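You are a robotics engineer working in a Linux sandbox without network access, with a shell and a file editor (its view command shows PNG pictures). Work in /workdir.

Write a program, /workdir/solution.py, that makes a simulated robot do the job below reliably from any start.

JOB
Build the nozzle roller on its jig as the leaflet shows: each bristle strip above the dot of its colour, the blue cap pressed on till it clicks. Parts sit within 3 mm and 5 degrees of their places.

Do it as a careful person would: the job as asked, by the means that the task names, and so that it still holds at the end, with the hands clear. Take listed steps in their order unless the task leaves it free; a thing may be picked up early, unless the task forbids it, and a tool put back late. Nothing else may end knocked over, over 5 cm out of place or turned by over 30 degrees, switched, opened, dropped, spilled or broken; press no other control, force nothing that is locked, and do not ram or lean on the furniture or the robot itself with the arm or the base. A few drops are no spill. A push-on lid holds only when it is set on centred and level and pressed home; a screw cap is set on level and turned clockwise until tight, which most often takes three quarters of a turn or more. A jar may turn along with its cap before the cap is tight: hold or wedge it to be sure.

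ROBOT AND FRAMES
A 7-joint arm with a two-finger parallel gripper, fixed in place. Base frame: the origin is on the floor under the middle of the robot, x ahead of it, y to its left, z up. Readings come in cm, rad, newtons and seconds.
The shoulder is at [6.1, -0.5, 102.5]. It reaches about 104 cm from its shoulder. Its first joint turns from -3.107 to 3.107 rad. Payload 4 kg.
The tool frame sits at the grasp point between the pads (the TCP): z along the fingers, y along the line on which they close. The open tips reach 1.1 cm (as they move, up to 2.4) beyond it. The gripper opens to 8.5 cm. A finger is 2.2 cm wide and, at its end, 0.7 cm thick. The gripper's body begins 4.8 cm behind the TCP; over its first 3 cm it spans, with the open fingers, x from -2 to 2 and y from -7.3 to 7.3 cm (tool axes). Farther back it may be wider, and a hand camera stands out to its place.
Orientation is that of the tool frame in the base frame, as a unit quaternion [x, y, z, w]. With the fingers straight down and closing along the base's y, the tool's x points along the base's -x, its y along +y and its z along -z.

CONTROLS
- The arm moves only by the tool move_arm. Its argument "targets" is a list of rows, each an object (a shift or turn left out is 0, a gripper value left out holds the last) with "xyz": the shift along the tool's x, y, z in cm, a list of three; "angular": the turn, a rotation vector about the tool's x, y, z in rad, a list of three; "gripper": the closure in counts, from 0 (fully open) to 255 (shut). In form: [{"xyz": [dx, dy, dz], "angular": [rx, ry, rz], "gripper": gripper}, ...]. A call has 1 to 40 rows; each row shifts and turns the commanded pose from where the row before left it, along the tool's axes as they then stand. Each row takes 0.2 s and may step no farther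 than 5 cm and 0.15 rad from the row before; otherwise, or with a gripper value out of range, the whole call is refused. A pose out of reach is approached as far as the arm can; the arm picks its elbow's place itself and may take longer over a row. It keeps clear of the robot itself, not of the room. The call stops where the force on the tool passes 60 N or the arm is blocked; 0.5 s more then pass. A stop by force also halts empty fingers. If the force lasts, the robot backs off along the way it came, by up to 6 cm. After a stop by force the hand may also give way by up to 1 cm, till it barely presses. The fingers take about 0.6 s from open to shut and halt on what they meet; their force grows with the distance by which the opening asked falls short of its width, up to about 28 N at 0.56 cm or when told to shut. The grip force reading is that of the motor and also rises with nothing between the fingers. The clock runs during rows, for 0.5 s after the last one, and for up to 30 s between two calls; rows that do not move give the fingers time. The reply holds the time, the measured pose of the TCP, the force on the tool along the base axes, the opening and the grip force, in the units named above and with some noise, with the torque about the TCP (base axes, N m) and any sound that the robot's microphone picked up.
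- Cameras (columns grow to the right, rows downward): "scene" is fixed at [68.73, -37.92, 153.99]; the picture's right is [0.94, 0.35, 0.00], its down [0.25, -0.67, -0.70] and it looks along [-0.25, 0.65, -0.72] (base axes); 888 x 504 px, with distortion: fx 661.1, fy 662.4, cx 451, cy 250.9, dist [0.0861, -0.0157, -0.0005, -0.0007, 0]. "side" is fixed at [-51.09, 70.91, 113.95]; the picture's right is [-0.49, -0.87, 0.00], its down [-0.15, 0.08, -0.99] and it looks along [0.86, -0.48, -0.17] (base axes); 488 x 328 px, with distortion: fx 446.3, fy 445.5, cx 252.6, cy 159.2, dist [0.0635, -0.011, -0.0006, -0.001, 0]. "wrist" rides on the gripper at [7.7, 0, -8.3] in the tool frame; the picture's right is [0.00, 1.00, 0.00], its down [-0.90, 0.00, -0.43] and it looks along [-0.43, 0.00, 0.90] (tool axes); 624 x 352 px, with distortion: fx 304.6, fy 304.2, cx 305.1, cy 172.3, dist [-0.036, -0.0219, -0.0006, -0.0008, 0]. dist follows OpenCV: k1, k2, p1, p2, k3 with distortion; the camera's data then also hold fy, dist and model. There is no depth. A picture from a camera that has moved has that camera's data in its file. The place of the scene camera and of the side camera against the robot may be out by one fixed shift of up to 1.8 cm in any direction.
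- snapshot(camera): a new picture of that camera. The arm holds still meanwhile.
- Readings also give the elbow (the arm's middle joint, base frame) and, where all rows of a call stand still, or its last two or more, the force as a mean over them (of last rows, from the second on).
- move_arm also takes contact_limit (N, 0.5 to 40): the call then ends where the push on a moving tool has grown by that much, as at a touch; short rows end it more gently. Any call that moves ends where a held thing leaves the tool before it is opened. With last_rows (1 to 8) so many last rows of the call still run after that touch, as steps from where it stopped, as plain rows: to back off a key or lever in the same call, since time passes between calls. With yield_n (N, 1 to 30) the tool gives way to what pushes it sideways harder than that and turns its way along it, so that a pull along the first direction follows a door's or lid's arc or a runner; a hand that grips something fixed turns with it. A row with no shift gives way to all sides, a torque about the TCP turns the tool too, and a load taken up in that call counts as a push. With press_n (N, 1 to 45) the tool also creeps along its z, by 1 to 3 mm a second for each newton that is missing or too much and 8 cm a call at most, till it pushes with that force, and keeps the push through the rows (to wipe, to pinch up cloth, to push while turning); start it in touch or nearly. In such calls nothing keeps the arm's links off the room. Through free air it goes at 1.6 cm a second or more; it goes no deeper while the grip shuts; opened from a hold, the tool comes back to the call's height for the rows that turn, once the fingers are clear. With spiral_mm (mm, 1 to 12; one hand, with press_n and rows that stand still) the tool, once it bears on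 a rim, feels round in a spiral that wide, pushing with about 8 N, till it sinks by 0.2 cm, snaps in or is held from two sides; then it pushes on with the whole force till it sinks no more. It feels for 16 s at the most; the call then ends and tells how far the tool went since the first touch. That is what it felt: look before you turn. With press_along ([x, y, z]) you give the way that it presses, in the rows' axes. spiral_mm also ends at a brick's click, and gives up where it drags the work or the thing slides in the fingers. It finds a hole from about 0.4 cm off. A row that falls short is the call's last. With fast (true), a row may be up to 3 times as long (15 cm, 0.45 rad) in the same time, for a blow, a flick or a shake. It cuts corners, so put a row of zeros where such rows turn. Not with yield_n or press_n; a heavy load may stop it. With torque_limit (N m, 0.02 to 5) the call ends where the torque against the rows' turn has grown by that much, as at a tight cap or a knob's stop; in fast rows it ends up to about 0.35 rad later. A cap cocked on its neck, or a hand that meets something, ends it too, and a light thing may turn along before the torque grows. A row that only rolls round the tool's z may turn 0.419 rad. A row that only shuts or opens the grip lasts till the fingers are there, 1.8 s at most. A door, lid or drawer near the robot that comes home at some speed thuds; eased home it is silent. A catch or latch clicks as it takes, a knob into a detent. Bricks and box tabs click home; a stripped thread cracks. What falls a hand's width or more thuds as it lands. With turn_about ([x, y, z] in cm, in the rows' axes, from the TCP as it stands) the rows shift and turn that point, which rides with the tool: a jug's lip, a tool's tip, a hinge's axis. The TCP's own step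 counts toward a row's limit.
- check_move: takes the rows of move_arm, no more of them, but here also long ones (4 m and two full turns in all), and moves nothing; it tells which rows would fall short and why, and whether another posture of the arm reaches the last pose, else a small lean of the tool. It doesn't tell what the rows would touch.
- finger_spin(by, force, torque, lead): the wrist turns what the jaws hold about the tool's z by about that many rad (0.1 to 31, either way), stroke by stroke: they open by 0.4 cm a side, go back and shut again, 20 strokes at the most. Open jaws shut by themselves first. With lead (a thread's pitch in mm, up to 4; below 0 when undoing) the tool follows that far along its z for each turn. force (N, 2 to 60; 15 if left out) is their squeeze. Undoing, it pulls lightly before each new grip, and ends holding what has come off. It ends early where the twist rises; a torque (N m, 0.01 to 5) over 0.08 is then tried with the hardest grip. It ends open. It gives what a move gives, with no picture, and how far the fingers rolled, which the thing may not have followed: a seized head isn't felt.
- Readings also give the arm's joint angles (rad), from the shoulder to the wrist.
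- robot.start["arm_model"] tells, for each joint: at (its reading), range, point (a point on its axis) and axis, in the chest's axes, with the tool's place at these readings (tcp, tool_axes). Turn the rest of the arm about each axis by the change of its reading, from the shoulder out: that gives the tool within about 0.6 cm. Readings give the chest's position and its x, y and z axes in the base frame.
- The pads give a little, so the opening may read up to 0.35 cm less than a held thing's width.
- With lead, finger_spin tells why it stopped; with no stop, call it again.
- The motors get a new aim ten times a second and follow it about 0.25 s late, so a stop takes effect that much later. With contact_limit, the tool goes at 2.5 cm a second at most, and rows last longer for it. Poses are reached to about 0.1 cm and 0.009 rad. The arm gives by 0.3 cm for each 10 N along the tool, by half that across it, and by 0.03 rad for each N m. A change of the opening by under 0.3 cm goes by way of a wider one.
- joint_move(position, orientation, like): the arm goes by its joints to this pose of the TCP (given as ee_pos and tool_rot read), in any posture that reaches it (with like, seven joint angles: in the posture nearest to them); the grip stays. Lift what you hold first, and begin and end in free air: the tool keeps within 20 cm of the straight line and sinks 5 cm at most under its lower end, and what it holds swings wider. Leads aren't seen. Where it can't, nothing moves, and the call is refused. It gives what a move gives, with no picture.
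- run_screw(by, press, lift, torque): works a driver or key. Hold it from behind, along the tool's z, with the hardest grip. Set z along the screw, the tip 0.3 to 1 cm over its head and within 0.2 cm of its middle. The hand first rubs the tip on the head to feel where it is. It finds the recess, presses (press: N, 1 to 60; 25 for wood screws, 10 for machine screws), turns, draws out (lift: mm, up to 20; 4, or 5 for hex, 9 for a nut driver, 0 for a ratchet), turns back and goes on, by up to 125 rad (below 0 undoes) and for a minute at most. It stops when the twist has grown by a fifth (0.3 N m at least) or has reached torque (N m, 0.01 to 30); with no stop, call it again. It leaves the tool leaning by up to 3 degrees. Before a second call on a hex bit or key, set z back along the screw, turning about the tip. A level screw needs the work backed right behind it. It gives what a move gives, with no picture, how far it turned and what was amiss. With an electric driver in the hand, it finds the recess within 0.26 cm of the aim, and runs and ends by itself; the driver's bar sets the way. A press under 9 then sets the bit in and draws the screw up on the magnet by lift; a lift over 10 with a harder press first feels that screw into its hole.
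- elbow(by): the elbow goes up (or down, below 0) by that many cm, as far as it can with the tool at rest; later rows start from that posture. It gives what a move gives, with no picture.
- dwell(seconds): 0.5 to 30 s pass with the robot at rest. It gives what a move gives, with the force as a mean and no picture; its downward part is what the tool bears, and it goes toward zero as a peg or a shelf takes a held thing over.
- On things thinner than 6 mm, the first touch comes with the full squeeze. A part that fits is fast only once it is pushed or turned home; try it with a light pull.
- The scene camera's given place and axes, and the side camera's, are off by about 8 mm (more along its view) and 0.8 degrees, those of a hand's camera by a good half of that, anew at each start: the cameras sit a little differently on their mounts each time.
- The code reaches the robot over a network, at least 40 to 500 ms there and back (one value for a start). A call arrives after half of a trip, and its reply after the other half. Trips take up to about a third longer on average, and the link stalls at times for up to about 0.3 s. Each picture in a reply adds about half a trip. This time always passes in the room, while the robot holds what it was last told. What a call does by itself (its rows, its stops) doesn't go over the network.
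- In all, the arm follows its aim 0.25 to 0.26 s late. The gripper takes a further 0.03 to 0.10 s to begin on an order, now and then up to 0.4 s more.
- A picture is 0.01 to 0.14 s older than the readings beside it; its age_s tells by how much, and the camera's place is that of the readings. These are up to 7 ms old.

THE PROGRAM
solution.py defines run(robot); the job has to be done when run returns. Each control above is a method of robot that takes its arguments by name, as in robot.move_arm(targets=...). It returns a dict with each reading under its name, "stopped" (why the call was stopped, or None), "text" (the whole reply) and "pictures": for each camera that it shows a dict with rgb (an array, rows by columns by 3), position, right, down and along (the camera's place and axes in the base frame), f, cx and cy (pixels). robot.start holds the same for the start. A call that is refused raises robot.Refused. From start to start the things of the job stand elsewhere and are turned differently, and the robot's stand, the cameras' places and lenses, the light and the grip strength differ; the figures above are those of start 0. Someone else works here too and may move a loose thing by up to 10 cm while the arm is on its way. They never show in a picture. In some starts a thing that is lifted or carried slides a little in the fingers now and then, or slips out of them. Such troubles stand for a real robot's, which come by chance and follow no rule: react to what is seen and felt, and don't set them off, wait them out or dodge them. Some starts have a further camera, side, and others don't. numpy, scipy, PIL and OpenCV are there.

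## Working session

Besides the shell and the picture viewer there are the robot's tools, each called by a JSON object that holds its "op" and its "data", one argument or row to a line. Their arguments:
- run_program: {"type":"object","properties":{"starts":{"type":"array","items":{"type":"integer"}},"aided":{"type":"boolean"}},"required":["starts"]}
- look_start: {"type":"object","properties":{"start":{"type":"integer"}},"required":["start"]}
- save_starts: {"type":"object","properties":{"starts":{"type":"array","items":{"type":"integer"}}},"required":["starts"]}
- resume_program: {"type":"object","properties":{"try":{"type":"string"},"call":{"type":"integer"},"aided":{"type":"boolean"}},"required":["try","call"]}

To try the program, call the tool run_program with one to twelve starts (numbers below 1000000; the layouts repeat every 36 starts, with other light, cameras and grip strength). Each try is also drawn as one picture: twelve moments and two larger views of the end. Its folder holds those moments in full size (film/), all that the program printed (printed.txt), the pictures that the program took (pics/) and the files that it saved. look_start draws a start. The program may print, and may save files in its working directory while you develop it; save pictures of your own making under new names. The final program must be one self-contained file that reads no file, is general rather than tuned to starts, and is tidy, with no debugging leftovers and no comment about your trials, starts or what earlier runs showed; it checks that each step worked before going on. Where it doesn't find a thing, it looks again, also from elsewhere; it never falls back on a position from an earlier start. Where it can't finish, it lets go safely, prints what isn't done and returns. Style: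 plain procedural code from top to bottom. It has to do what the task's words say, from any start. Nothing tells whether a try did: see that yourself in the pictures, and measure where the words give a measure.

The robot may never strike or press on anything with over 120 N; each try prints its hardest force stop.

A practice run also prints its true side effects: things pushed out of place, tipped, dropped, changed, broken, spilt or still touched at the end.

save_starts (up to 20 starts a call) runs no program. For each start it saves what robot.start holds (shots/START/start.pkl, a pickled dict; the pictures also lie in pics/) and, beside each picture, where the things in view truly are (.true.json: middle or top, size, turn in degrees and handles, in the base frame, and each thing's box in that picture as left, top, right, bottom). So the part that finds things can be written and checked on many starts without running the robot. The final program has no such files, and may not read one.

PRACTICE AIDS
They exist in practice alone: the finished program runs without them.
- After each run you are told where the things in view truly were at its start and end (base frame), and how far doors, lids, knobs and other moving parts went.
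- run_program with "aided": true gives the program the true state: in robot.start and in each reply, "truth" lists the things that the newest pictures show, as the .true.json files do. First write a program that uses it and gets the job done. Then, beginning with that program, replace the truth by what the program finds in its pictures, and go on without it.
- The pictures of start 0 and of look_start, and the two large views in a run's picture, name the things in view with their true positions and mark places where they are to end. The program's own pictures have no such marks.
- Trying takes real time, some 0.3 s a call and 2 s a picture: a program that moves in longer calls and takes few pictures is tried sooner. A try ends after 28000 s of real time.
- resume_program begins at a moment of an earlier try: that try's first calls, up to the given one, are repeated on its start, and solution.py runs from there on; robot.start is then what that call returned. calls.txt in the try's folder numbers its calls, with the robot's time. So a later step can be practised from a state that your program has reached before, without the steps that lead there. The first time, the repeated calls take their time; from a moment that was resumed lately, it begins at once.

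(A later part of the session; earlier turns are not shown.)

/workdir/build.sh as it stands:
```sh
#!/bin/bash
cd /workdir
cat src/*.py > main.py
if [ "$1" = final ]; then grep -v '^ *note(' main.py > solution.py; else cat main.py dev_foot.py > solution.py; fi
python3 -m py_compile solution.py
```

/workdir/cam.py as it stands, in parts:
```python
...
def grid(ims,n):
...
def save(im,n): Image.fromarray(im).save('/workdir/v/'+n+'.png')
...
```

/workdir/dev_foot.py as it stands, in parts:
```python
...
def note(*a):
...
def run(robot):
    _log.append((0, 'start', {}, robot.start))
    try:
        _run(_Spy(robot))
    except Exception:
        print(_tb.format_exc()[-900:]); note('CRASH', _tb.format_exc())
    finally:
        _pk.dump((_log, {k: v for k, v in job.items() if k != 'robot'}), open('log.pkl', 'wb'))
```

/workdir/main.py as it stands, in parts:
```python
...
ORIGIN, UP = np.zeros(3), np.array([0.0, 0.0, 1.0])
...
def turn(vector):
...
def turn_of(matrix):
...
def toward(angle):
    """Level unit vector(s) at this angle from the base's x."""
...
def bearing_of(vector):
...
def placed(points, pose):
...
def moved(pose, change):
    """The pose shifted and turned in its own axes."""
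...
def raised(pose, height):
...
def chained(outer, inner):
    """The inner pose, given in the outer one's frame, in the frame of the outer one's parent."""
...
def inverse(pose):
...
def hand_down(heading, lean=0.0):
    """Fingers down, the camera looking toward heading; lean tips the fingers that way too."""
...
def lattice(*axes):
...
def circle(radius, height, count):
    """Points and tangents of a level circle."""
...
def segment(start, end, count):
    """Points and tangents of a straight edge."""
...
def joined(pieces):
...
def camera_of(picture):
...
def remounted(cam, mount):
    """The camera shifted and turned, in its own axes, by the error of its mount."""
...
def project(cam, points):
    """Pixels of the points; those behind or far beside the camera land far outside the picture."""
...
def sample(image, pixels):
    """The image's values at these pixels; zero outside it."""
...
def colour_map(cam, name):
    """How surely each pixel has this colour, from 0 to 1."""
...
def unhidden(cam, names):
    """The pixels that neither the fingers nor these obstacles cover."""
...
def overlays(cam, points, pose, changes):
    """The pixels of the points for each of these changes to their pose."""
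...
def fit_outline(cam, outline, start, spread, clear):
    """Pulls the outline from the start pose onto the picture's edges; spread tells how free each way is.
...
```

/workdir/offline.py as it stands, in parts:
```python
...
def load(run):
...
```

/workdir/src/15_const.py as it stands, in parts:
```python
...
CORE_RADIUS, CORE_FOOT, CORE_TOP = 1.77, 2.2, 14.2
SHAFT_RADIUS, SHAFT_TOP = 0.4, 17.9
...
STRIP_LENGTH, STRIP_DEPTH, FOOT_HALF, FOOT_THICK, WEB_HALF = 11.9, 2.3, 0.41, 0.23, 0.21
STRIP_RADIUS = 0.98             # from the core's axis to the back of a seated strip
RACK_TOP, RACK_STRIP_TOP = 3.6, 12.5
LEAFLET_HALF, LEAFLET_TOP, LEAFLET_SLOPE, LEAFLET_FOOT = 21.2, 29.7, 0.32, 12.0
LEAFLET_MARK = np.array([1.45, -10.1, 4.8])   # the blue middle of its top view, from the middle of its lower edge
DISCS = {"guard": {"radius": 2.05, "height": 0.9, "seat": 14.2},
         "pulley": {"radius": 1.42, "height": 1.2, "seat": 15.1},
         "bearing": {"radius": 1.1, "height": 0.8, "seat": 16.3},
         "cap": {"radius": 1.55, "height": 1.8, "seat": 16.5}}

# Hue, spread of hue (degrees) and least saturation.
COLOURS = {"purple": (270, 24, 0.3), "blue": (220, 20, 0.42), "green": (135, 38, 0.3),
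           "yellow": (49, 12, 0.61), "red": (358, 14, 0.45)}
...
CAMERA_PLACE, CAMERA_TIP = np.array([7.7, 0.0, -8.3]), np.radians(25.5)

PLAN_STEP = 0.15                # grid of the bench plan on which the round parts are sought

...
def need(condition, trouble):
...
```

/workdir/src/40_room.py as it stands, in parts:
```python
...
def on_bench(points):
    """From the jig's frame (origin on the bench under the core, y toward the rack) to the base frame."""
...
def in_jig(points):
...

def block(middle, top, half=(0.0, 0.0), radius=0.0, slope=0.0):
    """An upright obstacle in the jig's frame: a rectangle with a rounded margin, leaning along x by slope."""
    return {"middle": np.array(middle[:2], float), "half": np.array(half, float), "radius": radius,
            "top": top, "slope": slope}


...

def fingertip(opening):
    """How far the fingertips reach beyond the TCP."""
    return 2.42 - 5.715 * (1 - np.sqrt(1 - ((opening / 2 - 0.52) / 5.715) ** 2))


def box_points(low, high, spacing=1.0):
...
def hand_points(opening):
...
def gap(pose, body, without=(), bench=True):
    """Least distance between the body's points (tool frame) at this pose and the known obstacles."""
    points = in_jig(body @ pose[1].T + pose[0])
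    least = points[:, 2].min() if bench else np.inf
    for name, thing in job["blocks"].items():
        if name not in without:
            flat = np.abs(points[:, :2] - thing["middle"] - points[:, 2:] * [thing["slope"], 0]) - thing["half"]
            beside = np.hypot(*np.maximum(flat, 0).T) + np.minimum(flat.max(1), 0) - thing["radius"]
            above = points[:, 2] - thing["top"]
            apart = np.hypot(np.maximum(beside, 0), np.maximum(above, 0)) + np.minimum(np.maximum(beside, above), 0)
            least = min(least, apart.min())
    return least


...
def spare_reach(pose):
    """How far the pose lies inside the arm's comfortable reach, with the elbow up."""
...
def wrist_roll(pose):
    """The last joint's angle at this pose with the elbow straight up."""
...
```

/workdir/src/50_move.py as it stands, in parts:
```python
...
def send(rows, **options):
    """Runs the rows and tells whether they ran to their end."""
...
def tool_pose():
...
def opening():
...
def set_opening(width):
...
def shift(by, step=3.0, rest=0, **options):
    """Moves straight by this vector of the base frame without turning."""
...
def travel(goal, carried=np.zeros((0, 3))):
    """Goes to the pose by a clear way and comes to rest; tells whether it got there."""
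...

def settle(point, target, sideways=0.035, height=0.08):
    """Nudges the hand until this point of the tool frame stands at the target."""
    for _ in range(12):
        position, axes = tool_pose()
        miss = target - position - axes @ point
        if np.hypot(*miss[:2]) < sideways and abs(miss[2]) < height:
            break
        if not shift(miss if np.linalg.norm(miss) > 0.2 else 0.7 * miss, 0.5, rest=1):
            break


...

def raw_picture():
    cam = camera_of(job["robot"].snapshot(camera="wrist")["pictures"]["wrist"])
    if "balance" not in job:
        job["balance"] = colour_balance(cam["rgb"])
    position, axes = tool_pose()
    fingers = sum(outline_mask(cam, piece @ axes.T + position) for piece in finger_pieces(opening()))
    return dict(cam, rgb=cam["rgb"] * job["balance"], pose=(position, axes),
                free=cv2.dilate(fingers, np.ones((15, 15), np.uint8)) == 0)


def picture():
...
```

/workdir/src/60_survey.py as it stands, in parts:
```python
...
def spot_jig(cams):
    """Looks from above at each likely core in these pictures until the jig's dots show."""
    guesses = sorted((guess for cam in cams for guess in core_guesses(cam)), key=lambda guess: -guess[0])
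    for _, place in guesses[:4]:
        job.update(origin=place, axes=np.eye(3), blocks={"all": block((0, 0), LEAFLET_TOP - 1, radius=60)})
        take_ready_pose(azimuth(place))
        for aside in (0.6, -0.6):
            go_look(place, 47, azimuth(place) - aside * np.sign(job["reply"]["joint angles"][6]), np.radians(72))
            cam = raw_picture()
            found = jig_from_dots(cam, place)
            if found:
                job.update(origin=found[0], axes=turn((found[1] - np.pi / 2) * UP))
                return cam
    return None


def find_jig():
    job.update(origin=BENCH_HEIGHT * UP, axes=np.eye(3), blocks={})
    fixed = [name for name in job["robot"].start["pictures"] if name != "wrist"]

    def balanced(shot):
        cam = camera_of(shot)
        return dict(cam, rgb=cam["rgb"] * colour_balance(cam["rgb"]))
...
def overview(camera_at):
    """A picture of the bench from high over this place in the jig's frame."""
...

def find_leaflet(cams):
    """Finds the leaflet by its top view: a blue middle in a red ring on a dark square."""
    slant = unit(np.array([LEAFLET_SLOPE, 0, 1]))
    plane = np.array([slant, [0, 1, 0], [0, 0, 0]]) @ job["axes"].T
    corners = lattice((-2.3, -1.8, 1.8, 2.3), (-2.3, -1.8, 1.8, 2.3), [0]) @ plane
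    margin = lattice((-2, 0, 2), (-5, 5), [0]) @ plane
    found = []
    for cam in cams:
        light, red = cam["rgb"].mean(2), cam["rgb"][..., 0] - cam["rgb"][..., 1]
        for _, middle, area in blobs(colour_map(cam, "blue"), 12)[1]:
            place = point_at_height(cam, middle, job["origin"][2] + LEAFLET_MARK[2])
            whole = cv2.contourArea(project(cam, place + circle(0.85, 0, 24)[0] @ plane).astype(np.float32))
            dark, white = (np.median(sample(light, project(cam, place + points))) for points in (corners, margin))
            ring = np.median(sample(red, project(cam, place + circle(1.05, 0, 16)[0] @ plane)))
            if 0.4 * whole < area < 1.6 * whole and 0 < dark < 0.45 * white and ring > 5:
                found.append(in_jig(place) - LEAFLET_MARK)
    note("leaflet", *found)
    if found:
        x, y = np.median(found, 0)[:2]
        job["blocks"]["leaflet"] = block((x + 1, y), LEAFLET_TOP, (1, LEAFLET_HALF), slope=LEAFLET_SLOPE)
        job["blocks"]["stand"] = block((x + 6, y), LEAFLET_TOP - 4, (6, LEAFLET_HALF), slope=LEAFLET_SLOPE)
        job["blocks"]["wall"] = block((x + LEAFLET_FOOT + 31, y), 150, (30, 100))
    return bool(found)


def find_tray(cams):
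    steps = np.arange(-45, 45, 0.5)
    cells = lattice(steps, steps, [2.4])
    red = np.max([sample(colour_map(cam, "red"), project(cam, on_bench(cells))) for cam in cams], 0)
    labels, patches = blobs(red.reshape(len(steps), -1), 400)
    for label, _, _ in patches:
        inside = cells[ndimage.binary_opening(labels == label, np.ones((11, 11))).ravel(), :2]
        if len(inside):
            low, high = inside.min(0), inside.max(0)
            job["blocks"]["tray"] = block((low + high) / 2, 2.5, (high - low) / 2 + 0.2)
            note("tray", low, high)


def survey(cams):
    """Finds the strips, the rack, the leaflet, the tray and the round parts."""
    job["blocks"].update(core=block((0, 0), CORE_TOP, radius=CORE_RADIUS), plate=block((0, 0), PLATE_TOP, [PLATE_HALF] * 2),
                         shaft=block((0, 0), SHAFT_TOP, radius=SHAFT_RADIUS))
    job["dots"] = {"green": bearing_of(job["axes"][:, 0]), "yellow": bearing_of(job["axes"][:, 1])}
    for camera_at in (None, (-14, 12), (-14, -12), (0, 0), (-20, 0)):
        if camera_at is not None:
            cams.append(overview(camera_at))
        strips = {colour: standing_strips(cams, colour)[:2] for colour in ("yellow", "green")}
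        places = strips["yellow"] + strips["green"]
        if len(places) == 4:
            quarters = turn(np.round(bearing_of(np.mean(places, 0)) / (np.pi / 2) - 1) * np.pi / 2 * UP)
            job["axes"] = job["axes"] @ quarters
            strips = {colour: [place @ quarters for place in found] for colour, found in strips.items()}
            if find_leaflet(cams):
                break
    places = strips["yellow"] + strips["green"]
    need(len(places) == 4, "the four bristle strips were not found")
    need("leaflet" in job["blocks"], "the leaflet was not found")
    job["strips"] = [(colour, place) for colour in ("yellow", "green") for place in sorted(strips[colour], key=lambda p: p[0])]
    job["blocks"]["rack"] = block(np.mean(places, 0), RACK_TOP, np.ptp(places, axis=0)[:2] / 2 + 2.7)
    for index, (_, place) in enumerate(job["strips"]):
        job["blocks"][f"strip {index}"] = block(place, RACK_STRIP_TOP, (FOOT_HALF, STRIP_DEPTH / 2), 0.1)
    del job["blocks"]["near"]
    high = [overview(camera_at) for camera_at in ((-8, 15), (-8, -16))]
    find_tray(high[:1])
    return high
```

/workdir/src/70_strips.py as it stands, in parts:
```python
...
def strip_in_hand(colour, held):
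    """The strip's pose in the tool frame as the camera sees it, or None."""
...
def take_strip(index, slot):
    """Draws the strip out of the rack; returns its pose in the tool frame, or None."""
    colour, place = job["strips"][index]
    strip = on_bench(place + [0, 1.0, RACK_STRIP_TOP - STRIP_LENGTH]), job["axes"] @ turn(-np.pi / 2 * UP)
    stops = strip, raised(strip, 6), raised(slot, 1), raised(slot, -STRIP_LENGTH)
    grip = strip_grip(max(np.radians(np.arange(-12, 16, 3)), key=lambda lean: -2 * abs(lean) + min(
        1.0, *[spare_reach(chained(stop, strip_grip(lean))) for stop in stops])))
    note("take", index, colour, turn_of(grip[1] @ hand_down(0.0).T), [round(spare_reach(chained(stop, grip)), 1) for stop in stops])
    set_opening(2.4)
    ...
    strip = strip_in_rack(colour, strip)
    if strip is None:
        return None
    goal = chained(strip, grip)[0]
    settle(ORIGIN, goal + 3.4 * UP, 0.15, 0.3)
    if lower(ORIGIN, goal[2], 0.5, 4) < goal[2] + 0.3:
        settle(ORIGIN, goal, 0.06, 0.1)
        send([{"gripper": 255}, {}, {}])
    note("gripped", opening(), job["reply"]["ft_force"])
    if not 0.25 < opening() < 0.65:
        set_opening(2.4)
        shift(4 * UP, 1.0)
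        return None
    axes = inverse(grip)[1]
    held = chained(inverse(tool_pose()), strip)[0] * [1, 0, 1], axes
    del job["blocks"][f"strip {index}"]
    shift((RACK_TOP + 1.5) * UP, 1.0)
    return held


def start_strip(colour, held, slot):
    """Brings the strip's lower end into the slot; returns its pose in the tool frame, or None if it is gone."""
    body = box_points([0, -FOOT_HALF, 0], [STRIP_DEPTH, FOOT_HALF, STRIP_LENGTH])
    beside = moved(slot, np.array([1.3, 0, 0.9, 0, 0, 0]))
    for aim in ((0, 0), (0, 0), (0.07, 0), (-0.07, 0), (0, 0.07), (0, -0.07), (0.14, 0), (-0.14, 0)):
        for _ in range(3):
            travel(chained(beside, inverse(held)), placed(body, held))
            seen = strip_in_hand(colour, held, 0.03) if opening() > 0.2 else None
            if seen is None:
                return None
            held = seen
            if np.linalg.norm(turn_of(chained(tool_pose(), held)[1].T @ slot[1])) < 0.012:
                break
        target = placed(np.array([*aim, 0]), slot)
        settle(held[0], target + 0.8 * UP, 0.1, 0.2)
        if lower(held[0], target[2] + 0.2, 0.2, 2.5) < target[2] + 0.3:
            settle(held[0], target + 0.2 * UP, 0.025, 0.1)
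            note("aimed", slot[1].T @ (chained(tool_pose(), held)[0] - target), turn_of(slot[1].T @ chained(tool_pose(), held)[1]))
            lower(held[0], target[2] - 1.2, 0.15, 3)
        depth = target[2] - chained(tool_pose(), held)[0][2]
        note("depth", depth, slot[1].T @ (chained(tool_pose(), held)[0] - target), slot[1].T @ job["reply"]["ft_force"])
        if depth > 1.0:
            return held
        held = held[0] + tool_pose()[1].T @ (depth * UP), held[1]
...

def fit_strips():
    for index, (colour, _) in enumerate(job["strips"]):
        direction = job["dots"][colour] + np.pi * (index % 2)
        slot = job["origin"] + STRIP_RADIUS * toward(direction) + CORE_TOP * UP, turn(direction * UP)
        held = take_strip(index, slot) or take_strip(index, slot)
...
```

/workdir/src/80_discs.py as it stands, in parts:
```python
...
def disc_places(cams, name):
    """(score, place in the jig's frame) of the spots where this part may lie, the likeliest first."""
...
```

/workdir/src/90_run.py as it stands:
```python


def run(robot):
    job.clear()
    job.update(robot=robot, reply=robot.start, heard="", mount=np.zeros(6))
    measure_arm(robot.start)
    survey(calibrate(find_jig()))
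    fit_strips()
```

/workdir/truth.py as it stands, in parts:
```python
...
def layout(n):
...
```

```bash
cd /workdir; python3 - <<'E'
def sub(p,a,b):
    p='/workdir/src/'+p; s=open(p).read(); assert a in s,(p,a); open(p,'w').write(s.replace(a,b))
def between(p,a,b,new):
    p='/workdir/src/'+p; s=open(p).read(); i=s.index(a); j=s.index(b,i) if b else len(s); open(p,'w').write(s[:i]+new+s[j:])
between('40_room.py','def block(','def fingertip','''def block(middle, top, half=(0.0, 0.0), radius=0.0, slope=0.0, skew=0.0):
    """An obstacle in the jig's frame: a rectangle with a rounded margin, sheared along x with height and with y."""
    return {"middle": np.array([middle[0], middle[1], 0.0]), "half": np.array(half, float), "radius": radius,
            "top": top, "shear": np.array([[1, 0, 0], [skew, 1, 0], [slope, 0, 1]])}


def block_corners(thing):
    corners = lattice((-1, 1), (-1, 1), (0, 1)) * [*thing["half"], thing["top"]]
    return on_bench((corners[:, None] + circle(thing["radius"], 0, 12)[0]).reshape(-1, 3) @ thing["shear"] + thing["middle"])


''')
sub('40_room.py','''np.abs(points[:, :2] - thing["middle"] - points[:, 2:] * [thing["slope"], 0]) - thing["half"]''','''np.abs((points - thing["middle"]) @ np.linalg.inv(thing["shear"]))[:, :2] - thing["half"]''')
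sub('40_room.py','in_jig(body @ pose[1].T + pose[0])','in_jig(placed(body, pose))')
between('60_survey.py','''    if found:
        x, y = np.median(found, 0)[:2]''','def find_tray','''    if found:
        mark = np.median(found, 0)
        skew = min(np.arange(-0.15, 0.151, 0.01), key=lambda skew: leaflet_blur(cams, mark, skew))
        x, y = mark[0] - skew * LEAFLET_MARK[1], mark[1] - LEAFLET_MARK[1]
        x -= LEAFLET_MARK[0]
        note("leaflet at", x, y, np.degrees(-skew))
        job["blocks"]["leaflet"] = block((x + 6, y), LEAFLET_TOP, (6, LEAFLET_HALF), 0, LEAFLET_SLOPE, skew)
        job["blocks"]["wall"] = block((x + LEAFLET_FOOT + 31, y), 150, (30, 100))
    return bool(found)


''')
sub('60_survey.py','found.append(in_jig(place) - LEAFLET_MARK)','found.append(in_jig(place))')
sub('60_survey.py','    note("leaflet", *found)\n','')
sub('60_survey.py','def find_leaflet(','''def leaflet_blur(cams, mark, skew):
    """How much the pictures disagree about the print on a leaflet that passes through the mark at this skew."""
    sheet = lattice([0], np.arange(-9, 30, 0.25), np.arange(-3.5, 8, 0.25)) @ block(mark, 0, slope=LEAFLET_SLOPE, skew=skew)["shear"]
    prints, weights = [], []
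    for cam in cams:
        pixels, light = project(cam, on_bench(mark + sheet)), np.log(cam["rgb"].mean(2) + 5)
        prints.append(sample(light - cv2.GaussianBlur(light, (0, 0), 6), pixels))
        weights.append(sample(unhidden(cam, ["core", "shaft"]), pixels))
    prints = np.clip(prints, -0.3, 0.3) * weights
    return -np.sum(prints.sum(0) ** 2 - np.sum(prints ** 2, 0))


def find_leaflet(''')
between('50_move.py','def settle(','def raw_picture','''def where(point):
    """The place of this point of the tool frame."""
    return placed(point, tool_pose())


def lower(point, height, step, limit):
    """Lowers this point of the tool frame to the height; tells whether it got there without a touch."""
    drop = where(point)[2] - height
    return drop <= 0 or shift(-drop * UP, step, contact_limit=limit)


def home_in(point, target, steps, limit):
    """Steps this point down onto the target, averaging out the arm's jitter; tells whether nothing was touched."""
    for done in range(steps):
        shares = np.array([1 / (done + 1), 1 / (done + 1), 1 / (steps - done)])
        if not shift((target - where(point)) * shares, 0.3, rest=1, contact_limit=limit):
            return False
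    return True


def slide_down(point, height):
    """Slides a guided part down to this height, easing whatever pushes it sideways; tells whether it got there."""
    for _ in range(5):
        lower(point, height - 0.4, 0.4, 6)
        note("slid", where(point)[2] - height, job["reply"]["ft_force"], opening())
        if where(point)[2] < height + 0.2:
            return opening() > 0.2
        shift(0.015 * np.array(job["reply"]["ft_force"]) * [1, 1, 0] + 0.1 * UP, rest=1)
    return False


def rise_to(height):
    """Goes straight up until the TCP is this high over the bench."""
    shift(max(job["origin"][2] + height - where(ORIGIN)[2], 0) * UP, 1.5, rest=2)


''')
between('70_strips.py','''    goal = chained(strip, grip)[0]''',None,'''    goal = chained(strip, grip)[0]
    shift(goal + 3.4 * UP - where(ORIGIN))
    if home_in(ORIGIN, goal, 2, 4):
        send([{"gripper": 255}, {}, {}])
    note("gripped", opening(), job["reply"]["ft_force"], where(ORIGIN) - goal)
    if not 0.25 < opening() < 0.65:
        set_opening(2.4)
        shift(4 * UP, 1.0)
        return None
    held = chained(inverse(tool_pose()), strip)[0] * [1, 0, 1], inverse(grip)[1]
    del job["blocks"][f"strip {index}"]
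    shift((RACK_TOP + 1.5) * UP, 1.0)
    return held


def start_strip(colour, held, slot):
    """Brings the strip's lower end into the slot; returns its pose in the tool frame, or None if it is gone."""
    body = box_points([0, -FOOT_HALF, 0], [STRIP_DEPTH, FOOT_HALF, STRIP_LENGTH])
    beside = moved(slot, np.array([1.3, 0, 1.0, 0, 0, 0]))
    for aim in ((0, 0), (0, 0), (0.08, 0), (-0.08, 0), (0, 0.08), (0, -0.08), (0.16, 0), (-0.16, 0)):
        for _ in range(3):
            travel(chained(beside, inverse(held)), placed(body, held))
            held = strip_in_hand(colour, held) if opening() > 0.2 else None
            if held is None:
                return None
            if np.linalg.norm(turn_of(chained(tool_pose(), held)[1].T @ slot[1])) < 0.013:
                break
        target = placed(np.array([*aim, 0]), slot)
        shift(target + UP - where(held[0]), 0.7, rest=1)
        if home_in(held[0], target + 0.2 * UP, 3, 3):
            lower(held[0], target[2] - 1.3, 0.15, 3)
        if 0.3 < target[2] - where(held[0])[2] < 1.0:
            lower(held[0], target[2] - 1.3, 0.15, 4)
        depth = target[2] - where(held[0])[2]
        note("depth", depth, slot[1].T @ (where(held[0]) - target), slot[1].T @ job["reply"]["ft_force"])
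        if depth > 1.0:
            return held
        held = held[0] + tool_pose()[1].T @ (depth * UP), held[1]
        shift((1.0 + max(depth, 0)) * UP, 0.5)
    need(False, f"a {colour} strip does not go into its slot")


def push_strip_home(slot, height):
    """Pushes on the top of the bristles, from this height down; tells whether the strip ends fully seated."""
    tip = fingertip(0) * UP
    set_opening(0)
    travel(chained(slot, (np.array([2.1, 0, height - CORE_TOP + tip[2]]), hand_down(0.0))))
    touched = not lower(tip, slot[0][2] - 0.7, 0.3, 6)
    note("pushed", touched, where(tip)[2] - slot[0][2])
    return touched and where(tip)[2] < slot[0][2] + 0.1


def strip_shows(colour, slot):
    """Looks past the shaft for the tops of the bristles at this slot."""
    rise_to(SHAFT_TOP + 4)
    shift(3.5 * slot[1][:, 1] * np.sign(slot[1][:, 1] @ (job["shoulder"] - slot[0])), rest=2)
    cam = picture()
    tops = placed(segment((1.0, 0, -0.15), (2.0, 0, -0.15), 8)[0], slot)
    return np.mean(sample(colour_map(cam, colour), project(cam, tops))) > 0.4


def fit_strips():
    for index, (colour, _) in enumerate(job["strips"]):
        direction = job["dots"][colour] + np.pi * (index % 2)
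        slot = job["origin"] + STRIP_RADIUS * toward(direction) + CORE_TOP * UP, turn(direction * UP)
        held = take_strip(index, slot) or take_strip(index, slot)
        need(held, f"a {colour} strip could not be taken from the rack")
        held = start_strip(colour, held, slot)
        need(held, f"a {colour} strip slipped out of the fingers")
        home = slide_down(held[0], job["origin"][2] + CORE_FOOT)
        set_opening(2.4)
        if not home:
            top = in_jig(where(held[0]))[2] + STRIP_LENGTH + 1
            rise_to(top + fingertip(0))
            home = push_strip_home(slot, top)
        need(home and strip_shows(colour, slot), f"a {colour} strip is not seated")
        middle = in_jig(placed(np.array([STRIP_DEPTH / 2, 0, 0]), slot))
        job["blocks"][f"strip {index}"] = block(middle, CORE_TOP, radius=STRIP_DEPTH / 2)
''')
E
cat >> src/80_discs.py <<'E'


def note_disc(name, place):
    job["blocks"][name] = block(place, DISCS[name]["height"], radius=DISCS[name]["radius"] + 0.1)


def find_discs(names):
    """Looks over the bench until all these parts show clearly; returns the likely spots of the first."""
    cams = []
    for camera_at in ((-8, -14), (-8, 14), (5, -8), (4, 16), (-20, 0), (8, -22), (-16, -24), (-16, 24)):
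        cams.append(overview(camera_at))
        spots = {name: disc_places(cams, name) for name in names} if len(cams) > 1 else {}
        if spots and all(found and found[0][0] > 0.9 - 0.05 * len(cams) for found in spots.values()):
            break
    note("discs", len(cams), {name: [(round(float(s), 2), p[:2].round(1).tolist()) for s, p in found[:2]] for name, found in spots.items()})
    for name, found in spots.items():
        job["blocks"].pop(name, None)
        if found and found[0][0] > 0.45:
            note_disc(name, found[0][1])
    return [place for score, place in spots[names[0]] if score > 0.4]


def disc_outline(name, facing):
    """The edges of a round part that show to a camera in this direction (in the part's frame)."""
    radius, height = DISCS[name]["radius"], DISCS[name]["height"]
    arc = facing + np.radians(np.linspace(-80, 80, 21))
    pieces = [(radius * toward(arc), toward(arc + np.pi / 2)),
              (height * UP - radius * toward(arc), toward(arc - np.pi / 2))]
    if name in ("guard", "pulley"):
        pieces.append(circle(HOLE_RADIUS, height, 12))
    return joined(pieces)


def match_disc(cam, name, expected, changes, spread):
    """Finds the part's outline among the changes to the expected pose; returns the pose and the share on edges."""
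    points, tangents = disc_outline(name, bearing_of(placed(cam["position"], inverse(expected))))
    smooth = cv2.GaussianBlur(cam["rgb"], (0, 0), 0.8)
    inner, outer = (sample(smooth, overlays(cam, points + side * np.cross(tangents, UP), expected, changes)) for side in (-0.07, 0.07))
    best = np.argmax(np.tanh(np.linalg.norm(inner - outer, axis=2) / 40).mean(1))
    found, share = fit_outline(cam, (points, tangents), moved(expected, changes[best]), np.array(spread), cam["rgb"][..., 0] * 0 + 1)
    note("disc fit", name, share, chained(inverse(expected), found)[0], turn_of(expected[1].T @ found[1]))
    return found, share


def disc_grip(name, lean):
    """The tool's pose in the part's frame, the fingertips just above its underside."""
    axes = hand_down(0.0, lean)
    return (0.15 + 1.1 * abs(np.sin(lean))) * UP - fingertip(2 * DISCS[name]["radius"]) * axes[:, 2], axes


def plan_pick(name, place):
    """Heading, lean and opening that give the most room to take the part at this place, or None."""
    diameter = 2 * DISCS[name]["radius"]
    best = np.inf, None
    for width in (diameter + 1.4, diameter + 0.7):
        body = hand_points(width)
        for heading, lean in lattice(np.radians(np.arange(-180, 180, 10)), np.radians(np.arange(-25, 26, 5))):
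            pose = chained((place, turn(heading * UP)), disc_grip(name, lean))
            reach = min(spare_reach(pose), spare_reach(raised(pose, LOOK_HEIGHT)))
            cost = (5 * abs(lean) + max(abs(wrist_roll(pose)) - 2.5, 0) + 0.5 * max(1.5 - reach, 0) + 0.8 * (width < diameter + 1)
                    + 0.05 * abs(wrist_roll(pose) - job["reply"]["joint angles"][6]))
            if reach > -0.5 and cost < best[0]:
                room = min(gap(raised(pose, height), body, [name], bench=False) for height in (0, LOOK_HEIGHT / 2, LOOK_HEIGHT))
                sight = np.linspace(placed(CAMERA_PLACE, raised(pose, LOOK_HEIGHT)), place - diameter / 2 * toward(heading), 25)
                cost += 3 * max(1.2 - room, 0) + 0.6 * (gap((ORIGIN, np.eye(3)), sight, [name], bench=False) < 0)
                if room > 0.15 and cost < best[0]:
                    best = cost, (heading, lean, width)
    note("plan", name, in_jig(place), best)
    return best[1]


def take_disc(name, spot):
    """Takes the part that lies at or near this spot; returns its pose in the tool frame, or None."""
    diameter = 2 * DISCS[name]["radius"]
    for _ in range(3):
        note_disc(name, spot)
        plan = plan_pick(name, on_bench(spot))
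        need(plan, f"there is no room to take the {name}")
        heading, lean, width = plan
        grip = disc_grip(name, lean)
        set_opening(width)
        need(travel(raised(chained((on_bench(spot), turn(heading * UP)), grip), LOOK_HEIGHT)), f"the hand did not get to the {name}")
        cam = picture()
        spots = [place for score, place in disc_places([cam], name) if score > 0.5 and np.linalg.norm(place - spot) < 12]
        note("close look", [place.round(2) for place in spots])
        if not spots:
            return None
        spot, before = min(spots, key=lambda place: np.linalg.norm(place - spot)), spot
        if np.linalg.norm(spot - before) < 0.7:
            break
    part, share = match_disc(cam, name, (on_bench(spot), turn(heading * UP)),
                             lattice(*[np.arange(-0.4, 0.41, 0.04)] * 2, [0], [0], [0], [0]), [0.2, 0.2, 0.01, 0.001, 0.001, 0.001])
    if share < 0.35:
        return None
    goal = chained(part, grip)[0]
    shift(goal + (DISCS[name]["height"] + 1.0) * UP - where(ORIGIN), 1.5, rest=1)
    if not home_in(ORIGIN, goal, 2, 4):
        shift(0.12 * UP, rest=1)
    if where(ORIGIN)[2] < goal[2] + 0.3:
        send([{"gripper": 255}, {}, {}])
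    note("gripped", opening(), job["reply"]["ft_force"], where(ORIGIN) - goal)
    if not diameter - 0.4 < opening() < diameter + 0.2:
        set_opening(width)
        shift(LOOK_HEIGHT * UP, 1.5)
        return None
    held = chained(inverse(tool_pose()), part)[0] * [1, 0, 1], inverse(grip)[1]
    del job["blocks"][name]
    shift(2 * UP, 1.0)
    return held


def shaft_pose(held):
    """The held part's pose on the top of the shaft, turned so that arm and hand have the most room."""
    body = hand_points(opening())

    def cost(part):
        poses = [chained(moved(part, np.array([out, 0, up, 0, 0, 0])), inverse(held)) for out, up in ((2.6, 1.5), (0, -3))]
        return (max(2 - min(map(spare_reach, poses)), 0) + max(abs(wrist_roll(poses[0])) - 2.4, 0)
                + max(3 - gap(poses[0], body), 0) + 0.05 * abs(wrist_roll(poses[0]) - job["reply"]["joint angles"][6]))

    return min(((job["origin"] + SHAFT_TOP * UP, turn(heading * UP)) for heading in np.radians(np.arange(0, 360, 15))), key=cost)


def thread_disc(name, held):
    """Brings the held part onto the shaft; returns its pose in the tool frame, or None if it is gone."""
    radius, height, seat = (DISCS[name][key] for key in ("radius", "height", "seat"))
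    body = np.vstack([circle(radius, level, 12)[0] for level in (0, height)])
    top = shaft_pose(held)
    enough = min(SHAFT_TOP - seat - 0.45, 1.0)
    for attempt in range(5):
        travel(chained(moved(top, np.array([radius + 0.5, 0, 1.2, 0, 0, 0])), inverse(held)), placed(body, held))
        if opening() < 2 * radius - 0.5:
            return None
        cam = picture()
        part, share = match_disc(cam, name, chained(cam["pose"], held), lattice(np.arange(-0.8, 0.81, 0.03), np.arange(-0.12, 0.13, 0.04), [0], [0], [0], [0]),
                                 [0.2, 0.1, 0.03, 0.003, 0.01, 0.001])
        if share > 0.3:
            held = chained(inverse(cam["pose"]), part)
        shift(top[0] + UP - where(held[0]), 1.0, rest=1)
        if home_in(held[0], top[0] + 0.15 * UP, 3, 3):
            lower(held[0], top[0][2] - enough - 0.2, 0.15, 5)
        depth = top[0][2] - where(held[0])[2]
        note("depth", depth, top[1].T @ (where(held[0]) - top[0]), top[1].T @ job["reply"]["ft_force"])
        if depth < enough and attempt > 0:
            send([{}] * 3, press_n=8, spiral_mm=3, press_along=(tool_pose()[1].T @ -UP).tolist())
            note("spiral", top[1].T @ (where(held[0]) - top[0]), job["reply"]["text"][-200:])
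            lower(held[0], top[0][2] - enough - 0.2, 0.15, 5)
        if top[0][2] - where(held[0])[2] > enough:
            return held
        held = held[0] + tool_pose()[1].T @ (min(depth, 0.1) * UP), held[1]
        shift((top[0][2] + 1.2 - where(held[0])[2]) * UP, 0.5)
    need(False, f"the {name} does not go onto the shaft")


def disc_shows(name, height):
    """Whether the camera sees the part level on the shaft at this height."""
    cam = picture()
    expected = job["origin"] + height * UP, np.eye(3)
    part, share = match_disc(cam, name, expected, lattice(*[np.arange(-0.4, 0.41, 0.04)] * 2, [0], [0], [0], [0]),
                             [0.2, 0.2, 0.01, 0.001, 0.001, 0.001])
    return share > 0.3 and np.linalg.norm(part[0] - expected[0]) < 0.2


def fit_discs():
    names = list(DISCS)
    spots = find_discs(names)
    for index, name in enumerate(names):
        radius, height, seat = (DISCS[name][key] for key in ("radius", "height", "seat"))
        held = take_disc(name, job["blocks"][name]["middle"]) if name in job["blocks"] else None
        for _ in range(4):
            if held is None:
                for spot in find_discs(names[index:])[:2]:
                    held = held or take_disc(name, spot)
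        need(held, f"the {name} could not be taken")
        held = thread_disc(name, held)
        need(held, f"the {name} slipped out of the fingers")
        rest = seat + (CAP_CLICK if name == "cap" else 0)
        slide_down(held[0], job["origin"][2] + rest)
        set_opening(2 * radius + 1.6)
        rise_to(SHAFT_TOP + 5)
        need(disc_shows(name, rest), f"the {name} is not seated")
        job["blocks"][f"fitted {name}"] = block((0, 0), rest + height, radius=radius)


def press_cap():
    """Presses on the middle of the cap with the shut fingertips until it clicks."""
    tip = fingertip(0) * UP
    home = job["origin"] + (DISCS["cap"]["seat"] + DISCS["cap"]["height"]) * UP
    set_opening(0)
    need(travel((home + tip + 1.2 * UP, hand_down(bearing_of(tool_pose()[1][:, 1]) - np.pi / 2))), "the hand did not get to the cap")
    home_in(tip, home - 0.2 * UP, 2, 4)
    for force in (12, 20, 30):
        if "click" not in job["heard"]:
            send([{}] * 8, press_n=force)
            note("press", force, where(tip) - home, job["reply"]["ft_force"])
    pressed = where(tip)[2] < home[2] + 0.2
    rise_to(SHAFT_TOP + 6)
    set_opening(5)
    need(pressed and "click" in job["heard"] and disc_shows("cap", DISCS["cap"]["seat"]), "the cap did not click home")
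E
python3 - <<'E'
def sub(p,a,b):
    p='/workdir/src/'+p; s=open(p).read(); assert a in s,(p,a); open(p,'w').write(s.replace(a,b))
sub('15_const.py','''
# Hue, spread''','''HOLE_RADIUS, CAP_CLICK = 0.43, 0.2

# Hue, spread''')
sub('15_const.py','PLAN_STEP = 0.15 ','LOOK_HEIGHT = 6.0               # how far above its grasp the hand stops to look at a part\nPLAN_STEP = 0.15 ')
sub('90_run.py','    fit_strips()\n','    fit_strips()\n    fit_discs()\n    press_cap()\n')
sub('60_survey.py','''    high = [overview(camera_at) for camera_at in ((-8, 15), (-8, -16))]
    find_tray(high[:1])
    return high
''','''    find_tray([overview((-8, 15))])
''')
E
./build.sh; cat > u15.py <<'E'
from offline import *
import cv2,sys,glob,truth,cam as C,time
for rn in ['010_start0','010_start9','010_start21','011_start3','011_start17','011_start24','011_start31']:
    log,job,cams=load(rn); s=int(rn.split('start')[1]); o,R,parts,L=truth.layout(s)
    M.job['blocks']=dict(core=M.block((0,0),14.2,radius=1.77),shaft=M.block((0,0),17.9,radius=.4))
    M.find_leaflet([M.remounted(c,job['mount']) for n,c in cams.items() if n<=18])
# discs on old pictures
log=dict(pickle.load(open('runs/009_start0/log.pkl','rb'))); x=np.load('x1.npy'); ims=[]
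for key,name,P in(('guard','guard',[35.7,21.4]),('pulley','pulley',[65.2,30.9]),('sealed','bearing',[60.8,33.3]),('cap','cap',None)):
  for st in('_pre','_held','_above','_done'):
    if name=='guard' and st!='_pre': continue
    r=log[key+st]; cam=M.remounted(M.camera_of(r['pictures']['wrist']),x)
    if st in('_pre','_done'):
        t=[t for t in r['truth'] if key in t['name']][0]; exp=(np.array(t['centre'])-[0,0,M.DISCS[name]['height']/2],np.eye(3)); 
        if st=='_pre': exp[0][2]=72
    else: exp=M.chained(r['pose'],(np.array([0,0,2.5]),np.diag([-1,1,-1.])))
    f,sh=M.match_disc(cam,name,exp,M.lattice(*[np.arange(-0.4,0.41,0.04)]*2,[0],[0],[0],[0]),[.2,.2,.3 if st in('_held','_above') else .01,.001,.001,.001])
    ol=M.disc_outline(name,M.bearing_of(M.placed(cam['position'],M.inverse(f))))
    px=M.project(cam,M.placed(ol[0],f)); c=px.mean(0).round().astype(int)
    im=cv2.resize(r['pictures']['wrist']['rgb'][c[1]-50:c[1]+50,c[0]-50:c[0]+50],None,fx=2.8,fy=2.8,interpolation=cv2.INTER_CUBIC)
    for a in px: cv2.circle(im,(int((a[0]-c[0]+50.5)*2.8),int((a[1]-c[1]+50.5)*2.8)),1,(0,255,0),-1)
    ims.append(im)
C.save(C.grid(ims,5),'a')
E
rm v/a.png; python3 u15.py
```

```text
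leaflet at 14.147 0.352 0.573
leaflet at 14.142 0.347 0.573
leaflet at 11.573 3.02 -3.438
leaflet at 10.733 0.869 5.157
leaflet at 13.718 8.006 -0.0
leaflet at 13.539 2.726 -0.0
leaflet at 9.639 7.537 -5.157
disc fit guard 0.926 [ 0.002 -0.004  0.003] [ 0.  0. -0.]
disc fit pulley 0.852 [0.014 0.091 0.002] [-0. -0. -0.]
disc fit pulley 0.889 [-0.083  0.028  0.061] [ 0. -0.  0.]
disc fit pulley 0.741 [-0.128 -0.015  0.236] [ 0. -0.  0.]
disc fit pulley 0.778 [-0.029  0.001  0.003] [-0. -0.  0.]
disc fit bearing 0.643 [-0.012  0.078 -0.001] [-0.  0.  0.]
disc fit bearing 0.81 [ 0.168  0.031 -0.401] [-0.  0. -0.]
disc fit bearing 0.452 [ 0.073 -0.148 -0.32 ] [ 0.  0. -0.]
disc fit bearing 0.452 [ 0.169 -0.433 -0.   ] [ 0. -0. -0.]
disc fit cap 0.524 [ 0.015 -0.009 -0.002] [ 0.  0. -0.]
disc fit cap 0.833 [ 0.068 -0.032 -0.227] [-0.  0. -0.]
disc fit cap 0.762 [ 0.081 -0.021 -0.243] [ 0.  0. -0.]
disc fit cap 0.571 [ 0.148 -0.033 -0.001] [ 0. -0.  0.]
```

View /workdir/v/a.png

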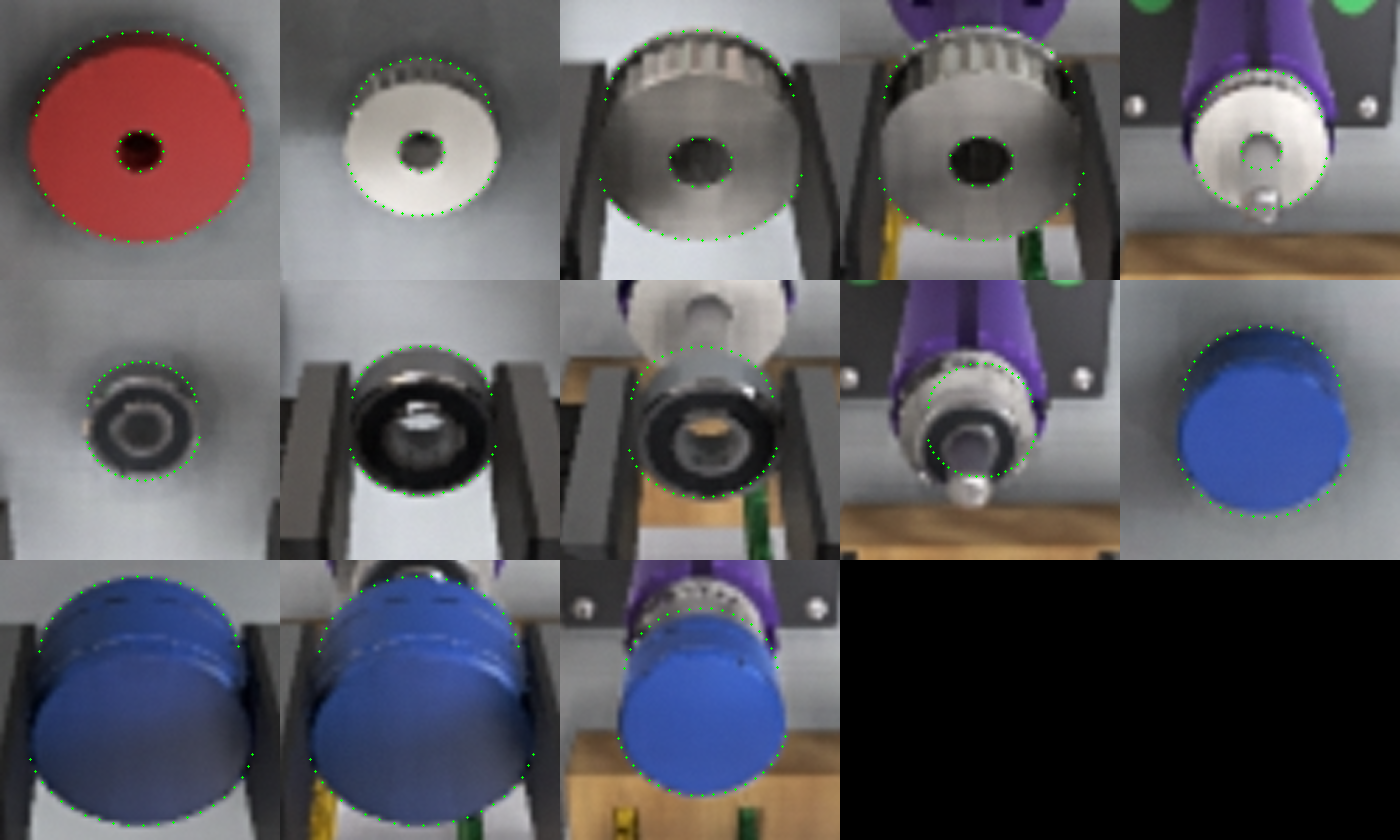

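```bash
cd /workdir; cat > ed.py <<'E'
def sub(p,a,b):
    p='/workdir/src/'+p; s=open(p).read(); assert a in s,(p,a); open(p,'w').write(s.replace(a,b))
def between(p,a,b,new):
    p='/workdir/src/'+p; s=open(p).read(); i=s.index(a); j=s.index(b,i) if b else len(s); open(p,'w').write(s[:i]+new+s[j:])
E
python3 - <<'E'
from ed import *
sub('80_discs.py','''    if name in ("guard", "pulley"):
        pieces.append(circle(HOLE_RADIUS, height, 12))
    return joined(pieces)''','''    return joined(pieces + [circle(ring, height, 14) for ring in DISCS[name]["rings"]])''')
between('15_const.py','DISCS = ','# Hue','''DISCS = {"guard": {"radius": 2.05, "height": 0.9, "seat": 14.2, "rings": [0.43]},
         "pulley": {"radius": 1.41, "height": 1.2, "seat": 15.1, "rings": [0.43]},
         "bearing": {"radius": 1.1, "height": 0.8, "seat": 16.3, "rings": [0.6, 0.93]},
         "cap": {"radius": 1.52, "height": 1.8, "seat": 16.5, "rings": []}}
CAP_CLICK = 0.2                 # how much higher the cap rests before it is pressed home

''')
E
cat >> dev_foot.py <<'E'
_ds = disc_shows
def disc_shows(*a):
    note('SHOWS', a, _ds(*a)); return True
E
sed -i 's/print(_tb.format_exc()\[-900:\])/print(_tb.format_exc()[-150:])/' dev_foot.py; ./build.sh
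```

```text
(no output)
```

{"op": "run_program", "data": {
  "starts": [0,30,24]
}}

```text
start 0: the program ran to its end; ended at 466 s after 204 calls; force stops 0; side effects: none; picture: runs/012_start0/film.png
truly, at the start (base frame, cm): yellow bristle strip middle [41.4, 23.7, 78.5], turned -45.0 degrees; green bristle strip middle [48.4, 30.8, 78.5], turned -45.0 degrees; yellow bristle strip middle [52.0, 34.3, 78.5], turned -45.0 degrees; green bristle strip middle [44.9, 27.2, 78.5], turned -45.0 degrees; red thread guard middle [35.7, 21.4, 72.4], turned 20.0 degrees; white toothed pulley middle [65.2, 30.9, 72.6], turned -9.0 degrees; sealed bearing middle [60.8, 33.3, 72.4], turned -138.0 degrees; blue bearing cap middle [57.5, 5.7, 72.9], turned -56.0 degrees
truly, at the end (base frame, cm): yellow bristle strip middle [57.9, 24.2, 80.2], turned 135.0 degrees; green bristle strip middle [57.9, 21.2, 80.2], turned -135.0 degrees; yellow bristle strip middle [60.8, 21.1, 80.2], turned -45.0 degrees; green bristle strip middle [60.9, 24.2, 80.1], turned 45.0 degrees; red thread guard middle [59.4, 22.6, 86.6], turned -15.0 degrees; white toothed pulley middle [59.4, 22.6, 87.7], turned -60.0 degrees; blue bearing cap middle [59.4, 22.6, 89.4], turned -27.0 degrees; leaflet middle [73.6, 37.2, 86.8], turned -45.0 degrees; red scrap tray middle [33.8, 38.0, 73.2], turned -45.0 degrees; electric cross screwdriver middle [38.1, 57.9, 87.9], turned -45.0 degrees; way bar (green end pushed in: it drives in; red: o middle [38.4, 58.3, 82.8], slid to -0.5 (shut -0.5, open 0.5); electric cross screwdriver shaft middle [38.1, 57.9, 77.5], turned to 0.0 degrees (shut 0.0, open 360.0)
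truly, parts that move: way bar (green end pushed in: it drives in; red: o slides from -5 (shut) to 5 (open) mm: -5 at the start, -5 to -5 on the way, -5 at the end; electric cross screwdriver shaft turns from 0 (shut) to 360 (open) degrees: 0 at the start, 0 to 0 on the way, 0 at the end
^^^^^^^^^^^^^^^^^^^^^^^^^^^^^^^^^^^^^
  File "solution.py", line 48, in need
    raise RuntimeError(trouble)
RuntimeError: the cap did not click home

start 30: the program ran to its end; ended at 382 s after 195 calls; force stops 0; side effects: none; picture: runs/012_start30/film.png
truly, at the start (base frame, cm): yellow bristle strip middle [41.4, 23.7, 78.5], turned -45.0 degrees; green bristle strip middle [48.4, 30.8, 78.5], turned -45.0 degrees; yellow bristle strip middle [52.0, 34.3, 78.5], turned -45.0 degrees; green bristle strip middle [44.9, 27.2, 78.5], turned -45.0 degrees; red thread guard middle [46.6, 12.7, 72.4], turned 130.0 degrees; white toothed pulley middle [60.8, 37.2, 72.6], turned -27.0 degrees; sealed bearing middle [45.0, 37.6, 72.4], turned 48.0 degrees; blue bearing cap middle [68.2, 28.1, 72.9], turned -18.0 degrees
truly, at the end (base frame, cm): yellow bristle strip middle [57.9, 24.1, 80.2], turned 135.0 degrees; green bristle strip middle [57.9, 21.1, 80.1], turned -135.0 degrees; yellow bristle strip middle [60.8, 21.1, 80.2], turned -45.0 degrees; green bristle strip middle [60.9, 24.1, 80.2], turned 45.0 degrees; red thread guard middle [59.4, 22.7, 86.6], turned 119.0 degrees; white toothed pulley middle [59.4, 22.6, 87.7], turned -11.0 degrees; blue bearing cap middle [59.4, 22.6, 89.4], turned 6.0 degrees; leaflet middle [73.6, 37.2, 86.8], turned -45.0 degrees; red scrap tray middle [33.8, 38.0, 73.2], turned -45.0 degrees; electric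 cross screwdriver middle [38.1, 57.9, 87.9], turned -45.0 degrees; way bar (green end pushed in: it drives in; red: o middle [38.4, 58.3, 82.8], slid to -0.5 (shut -0.5, open 0.5); electric cross screwdriver shaft middle [38.1, 57.9, 77.5], turned to 0.0 degrees (shut 0.0, open 360.0)
truly, parts that move: way bar (green end pushed in: it drives in; red: o slides from -5 (shut) to 5 (open) mm: -5 at the start, -5 to -5 on the way, -5 at the end; electric cross screwdriver shaft turns from 0 (shut) to 360 (open) degrees: 0 at the start, 0 to 0 on the way, 0 at the end
^^^^^^^^^^^^^^^^^^^^^^^^^^^^^^^^^^^^^
  File "solution.py", line 48, in need
    raise RuntimeError(trouble)
RuntimeError: the cap did not click home

start 24: the program ran to its end; ended at 191 s after 100 calls; force stops 0; side effects: none; picture: runs/012_start24/film.png
truly, at the start (base frame, cm): yellow bristle strip middle [52.0, 20.1, 78.5], turned -45.0 degrees; green bristle strip middle [59.1, 27.2, 78.5], turned -45.0 degrees; yellow bristle strip middle [62.6, 30.8, 78.5], turned -45.0 degrees; green bristle strip middle [55.5, 23.7, 78.5], turned -45.0 degrees; red thread guard middle [60.6, 10.2, 72.4], turned 30.0 degrees; white toothed pulley middle [64.4, 23.7, 72.6], turned -153.0 degrees; sealed bearing middle [68.6, 31.9, 72.4], turned -2.0 degrees; blue bearing cap middle [73.7, 9.3, 72.9], turned -43.0 degrees; electric cross screwdriver middle [48.7, 54.4, 87.9], turned -45.0 degrees; red belt middle [29.6, 38.8, 74.1], turned -45.0 degrees; cross head screw middle [31.6, 52.3, 78.1], turned -45.0 degrees; way bar (green end pushed in: it drives in; red: o middle [49.1, 54.7, 82.8], slid to -0.5 (shut -0.5, open 0.5); cross head screw middle [34.0, 56.6, 78.1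], turned -45.0 degrees; red scrap tray middle [44.4, 34.5, 73.2], turned -45.0 degrees; grey sole plate middle [24.6, 58.1, 78.6], turned -45.0 degrees; purple roller middle [14.1, 49.8, 74.3], turned -45.0 degrees
truly, at the end (base frame, cm): yellow bristle strip middle [68.5, 20.6, 80.2], turned 135.0 degrees; green bristle strip middle [59.1, 27.2, 78.5], turned -45.0 degrees; yellow bristle strip middle [71.6, 17.6, 80.2], turned -45.0 degrees; green bristle strip middle [71.5, 20.6, 80.2], turned 45.0 degrees; red thread guard middle [60.6, 10.2, 72.4], turned 30.0 degrees; white toothed pulley middle [64.4, 23.7, 72.6], turned -153.0 degrees; sealed bearing middle [68.6, 31.9, 72.4], turned -2.0 degrees; blue bearing cap middle [73.7, 9.3, 72.9], turned -43.0 degrees; leaflet middle [82.0, 34.9, 86.8], turned -45.0 degrees; red scrap tray middle [44.4, 34.5, 73.2], turned -45.0 degrees; electric cross screwdriver middle [48.7, 54.4, 87.9], turned -45.0 degrees; way bar (green end pushed in: it drives in; red: o middle [49.1, 54.7, 82.8], slid to -0.5 (shut -0.5, open 0.5); electric cross screwdriver shaft middle [48.7, 54.3, 77.5], turned to 0.0 degrees (shut 0.0, open 360.0)
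truly, parts that move: way bar (green end pushed in: it drives in; red: o slides from -5 (shut) to 5 (open) mm: -5 at the start, -5 to -5 on the way, -5 at the end; electric cross screwdriver shaft turns from 0 (shut) to 360 (open) degrees: 0 at the start, 0 to 0 on the way, 0 at the end
^^^^^^^^^^^^^^^^^^^^^^^^^^^^^^^^^^^^
  File "solution.py", line 48, in need
    raise RuntimeError(trouble)
RuntimeError: a green strip is not seated
```

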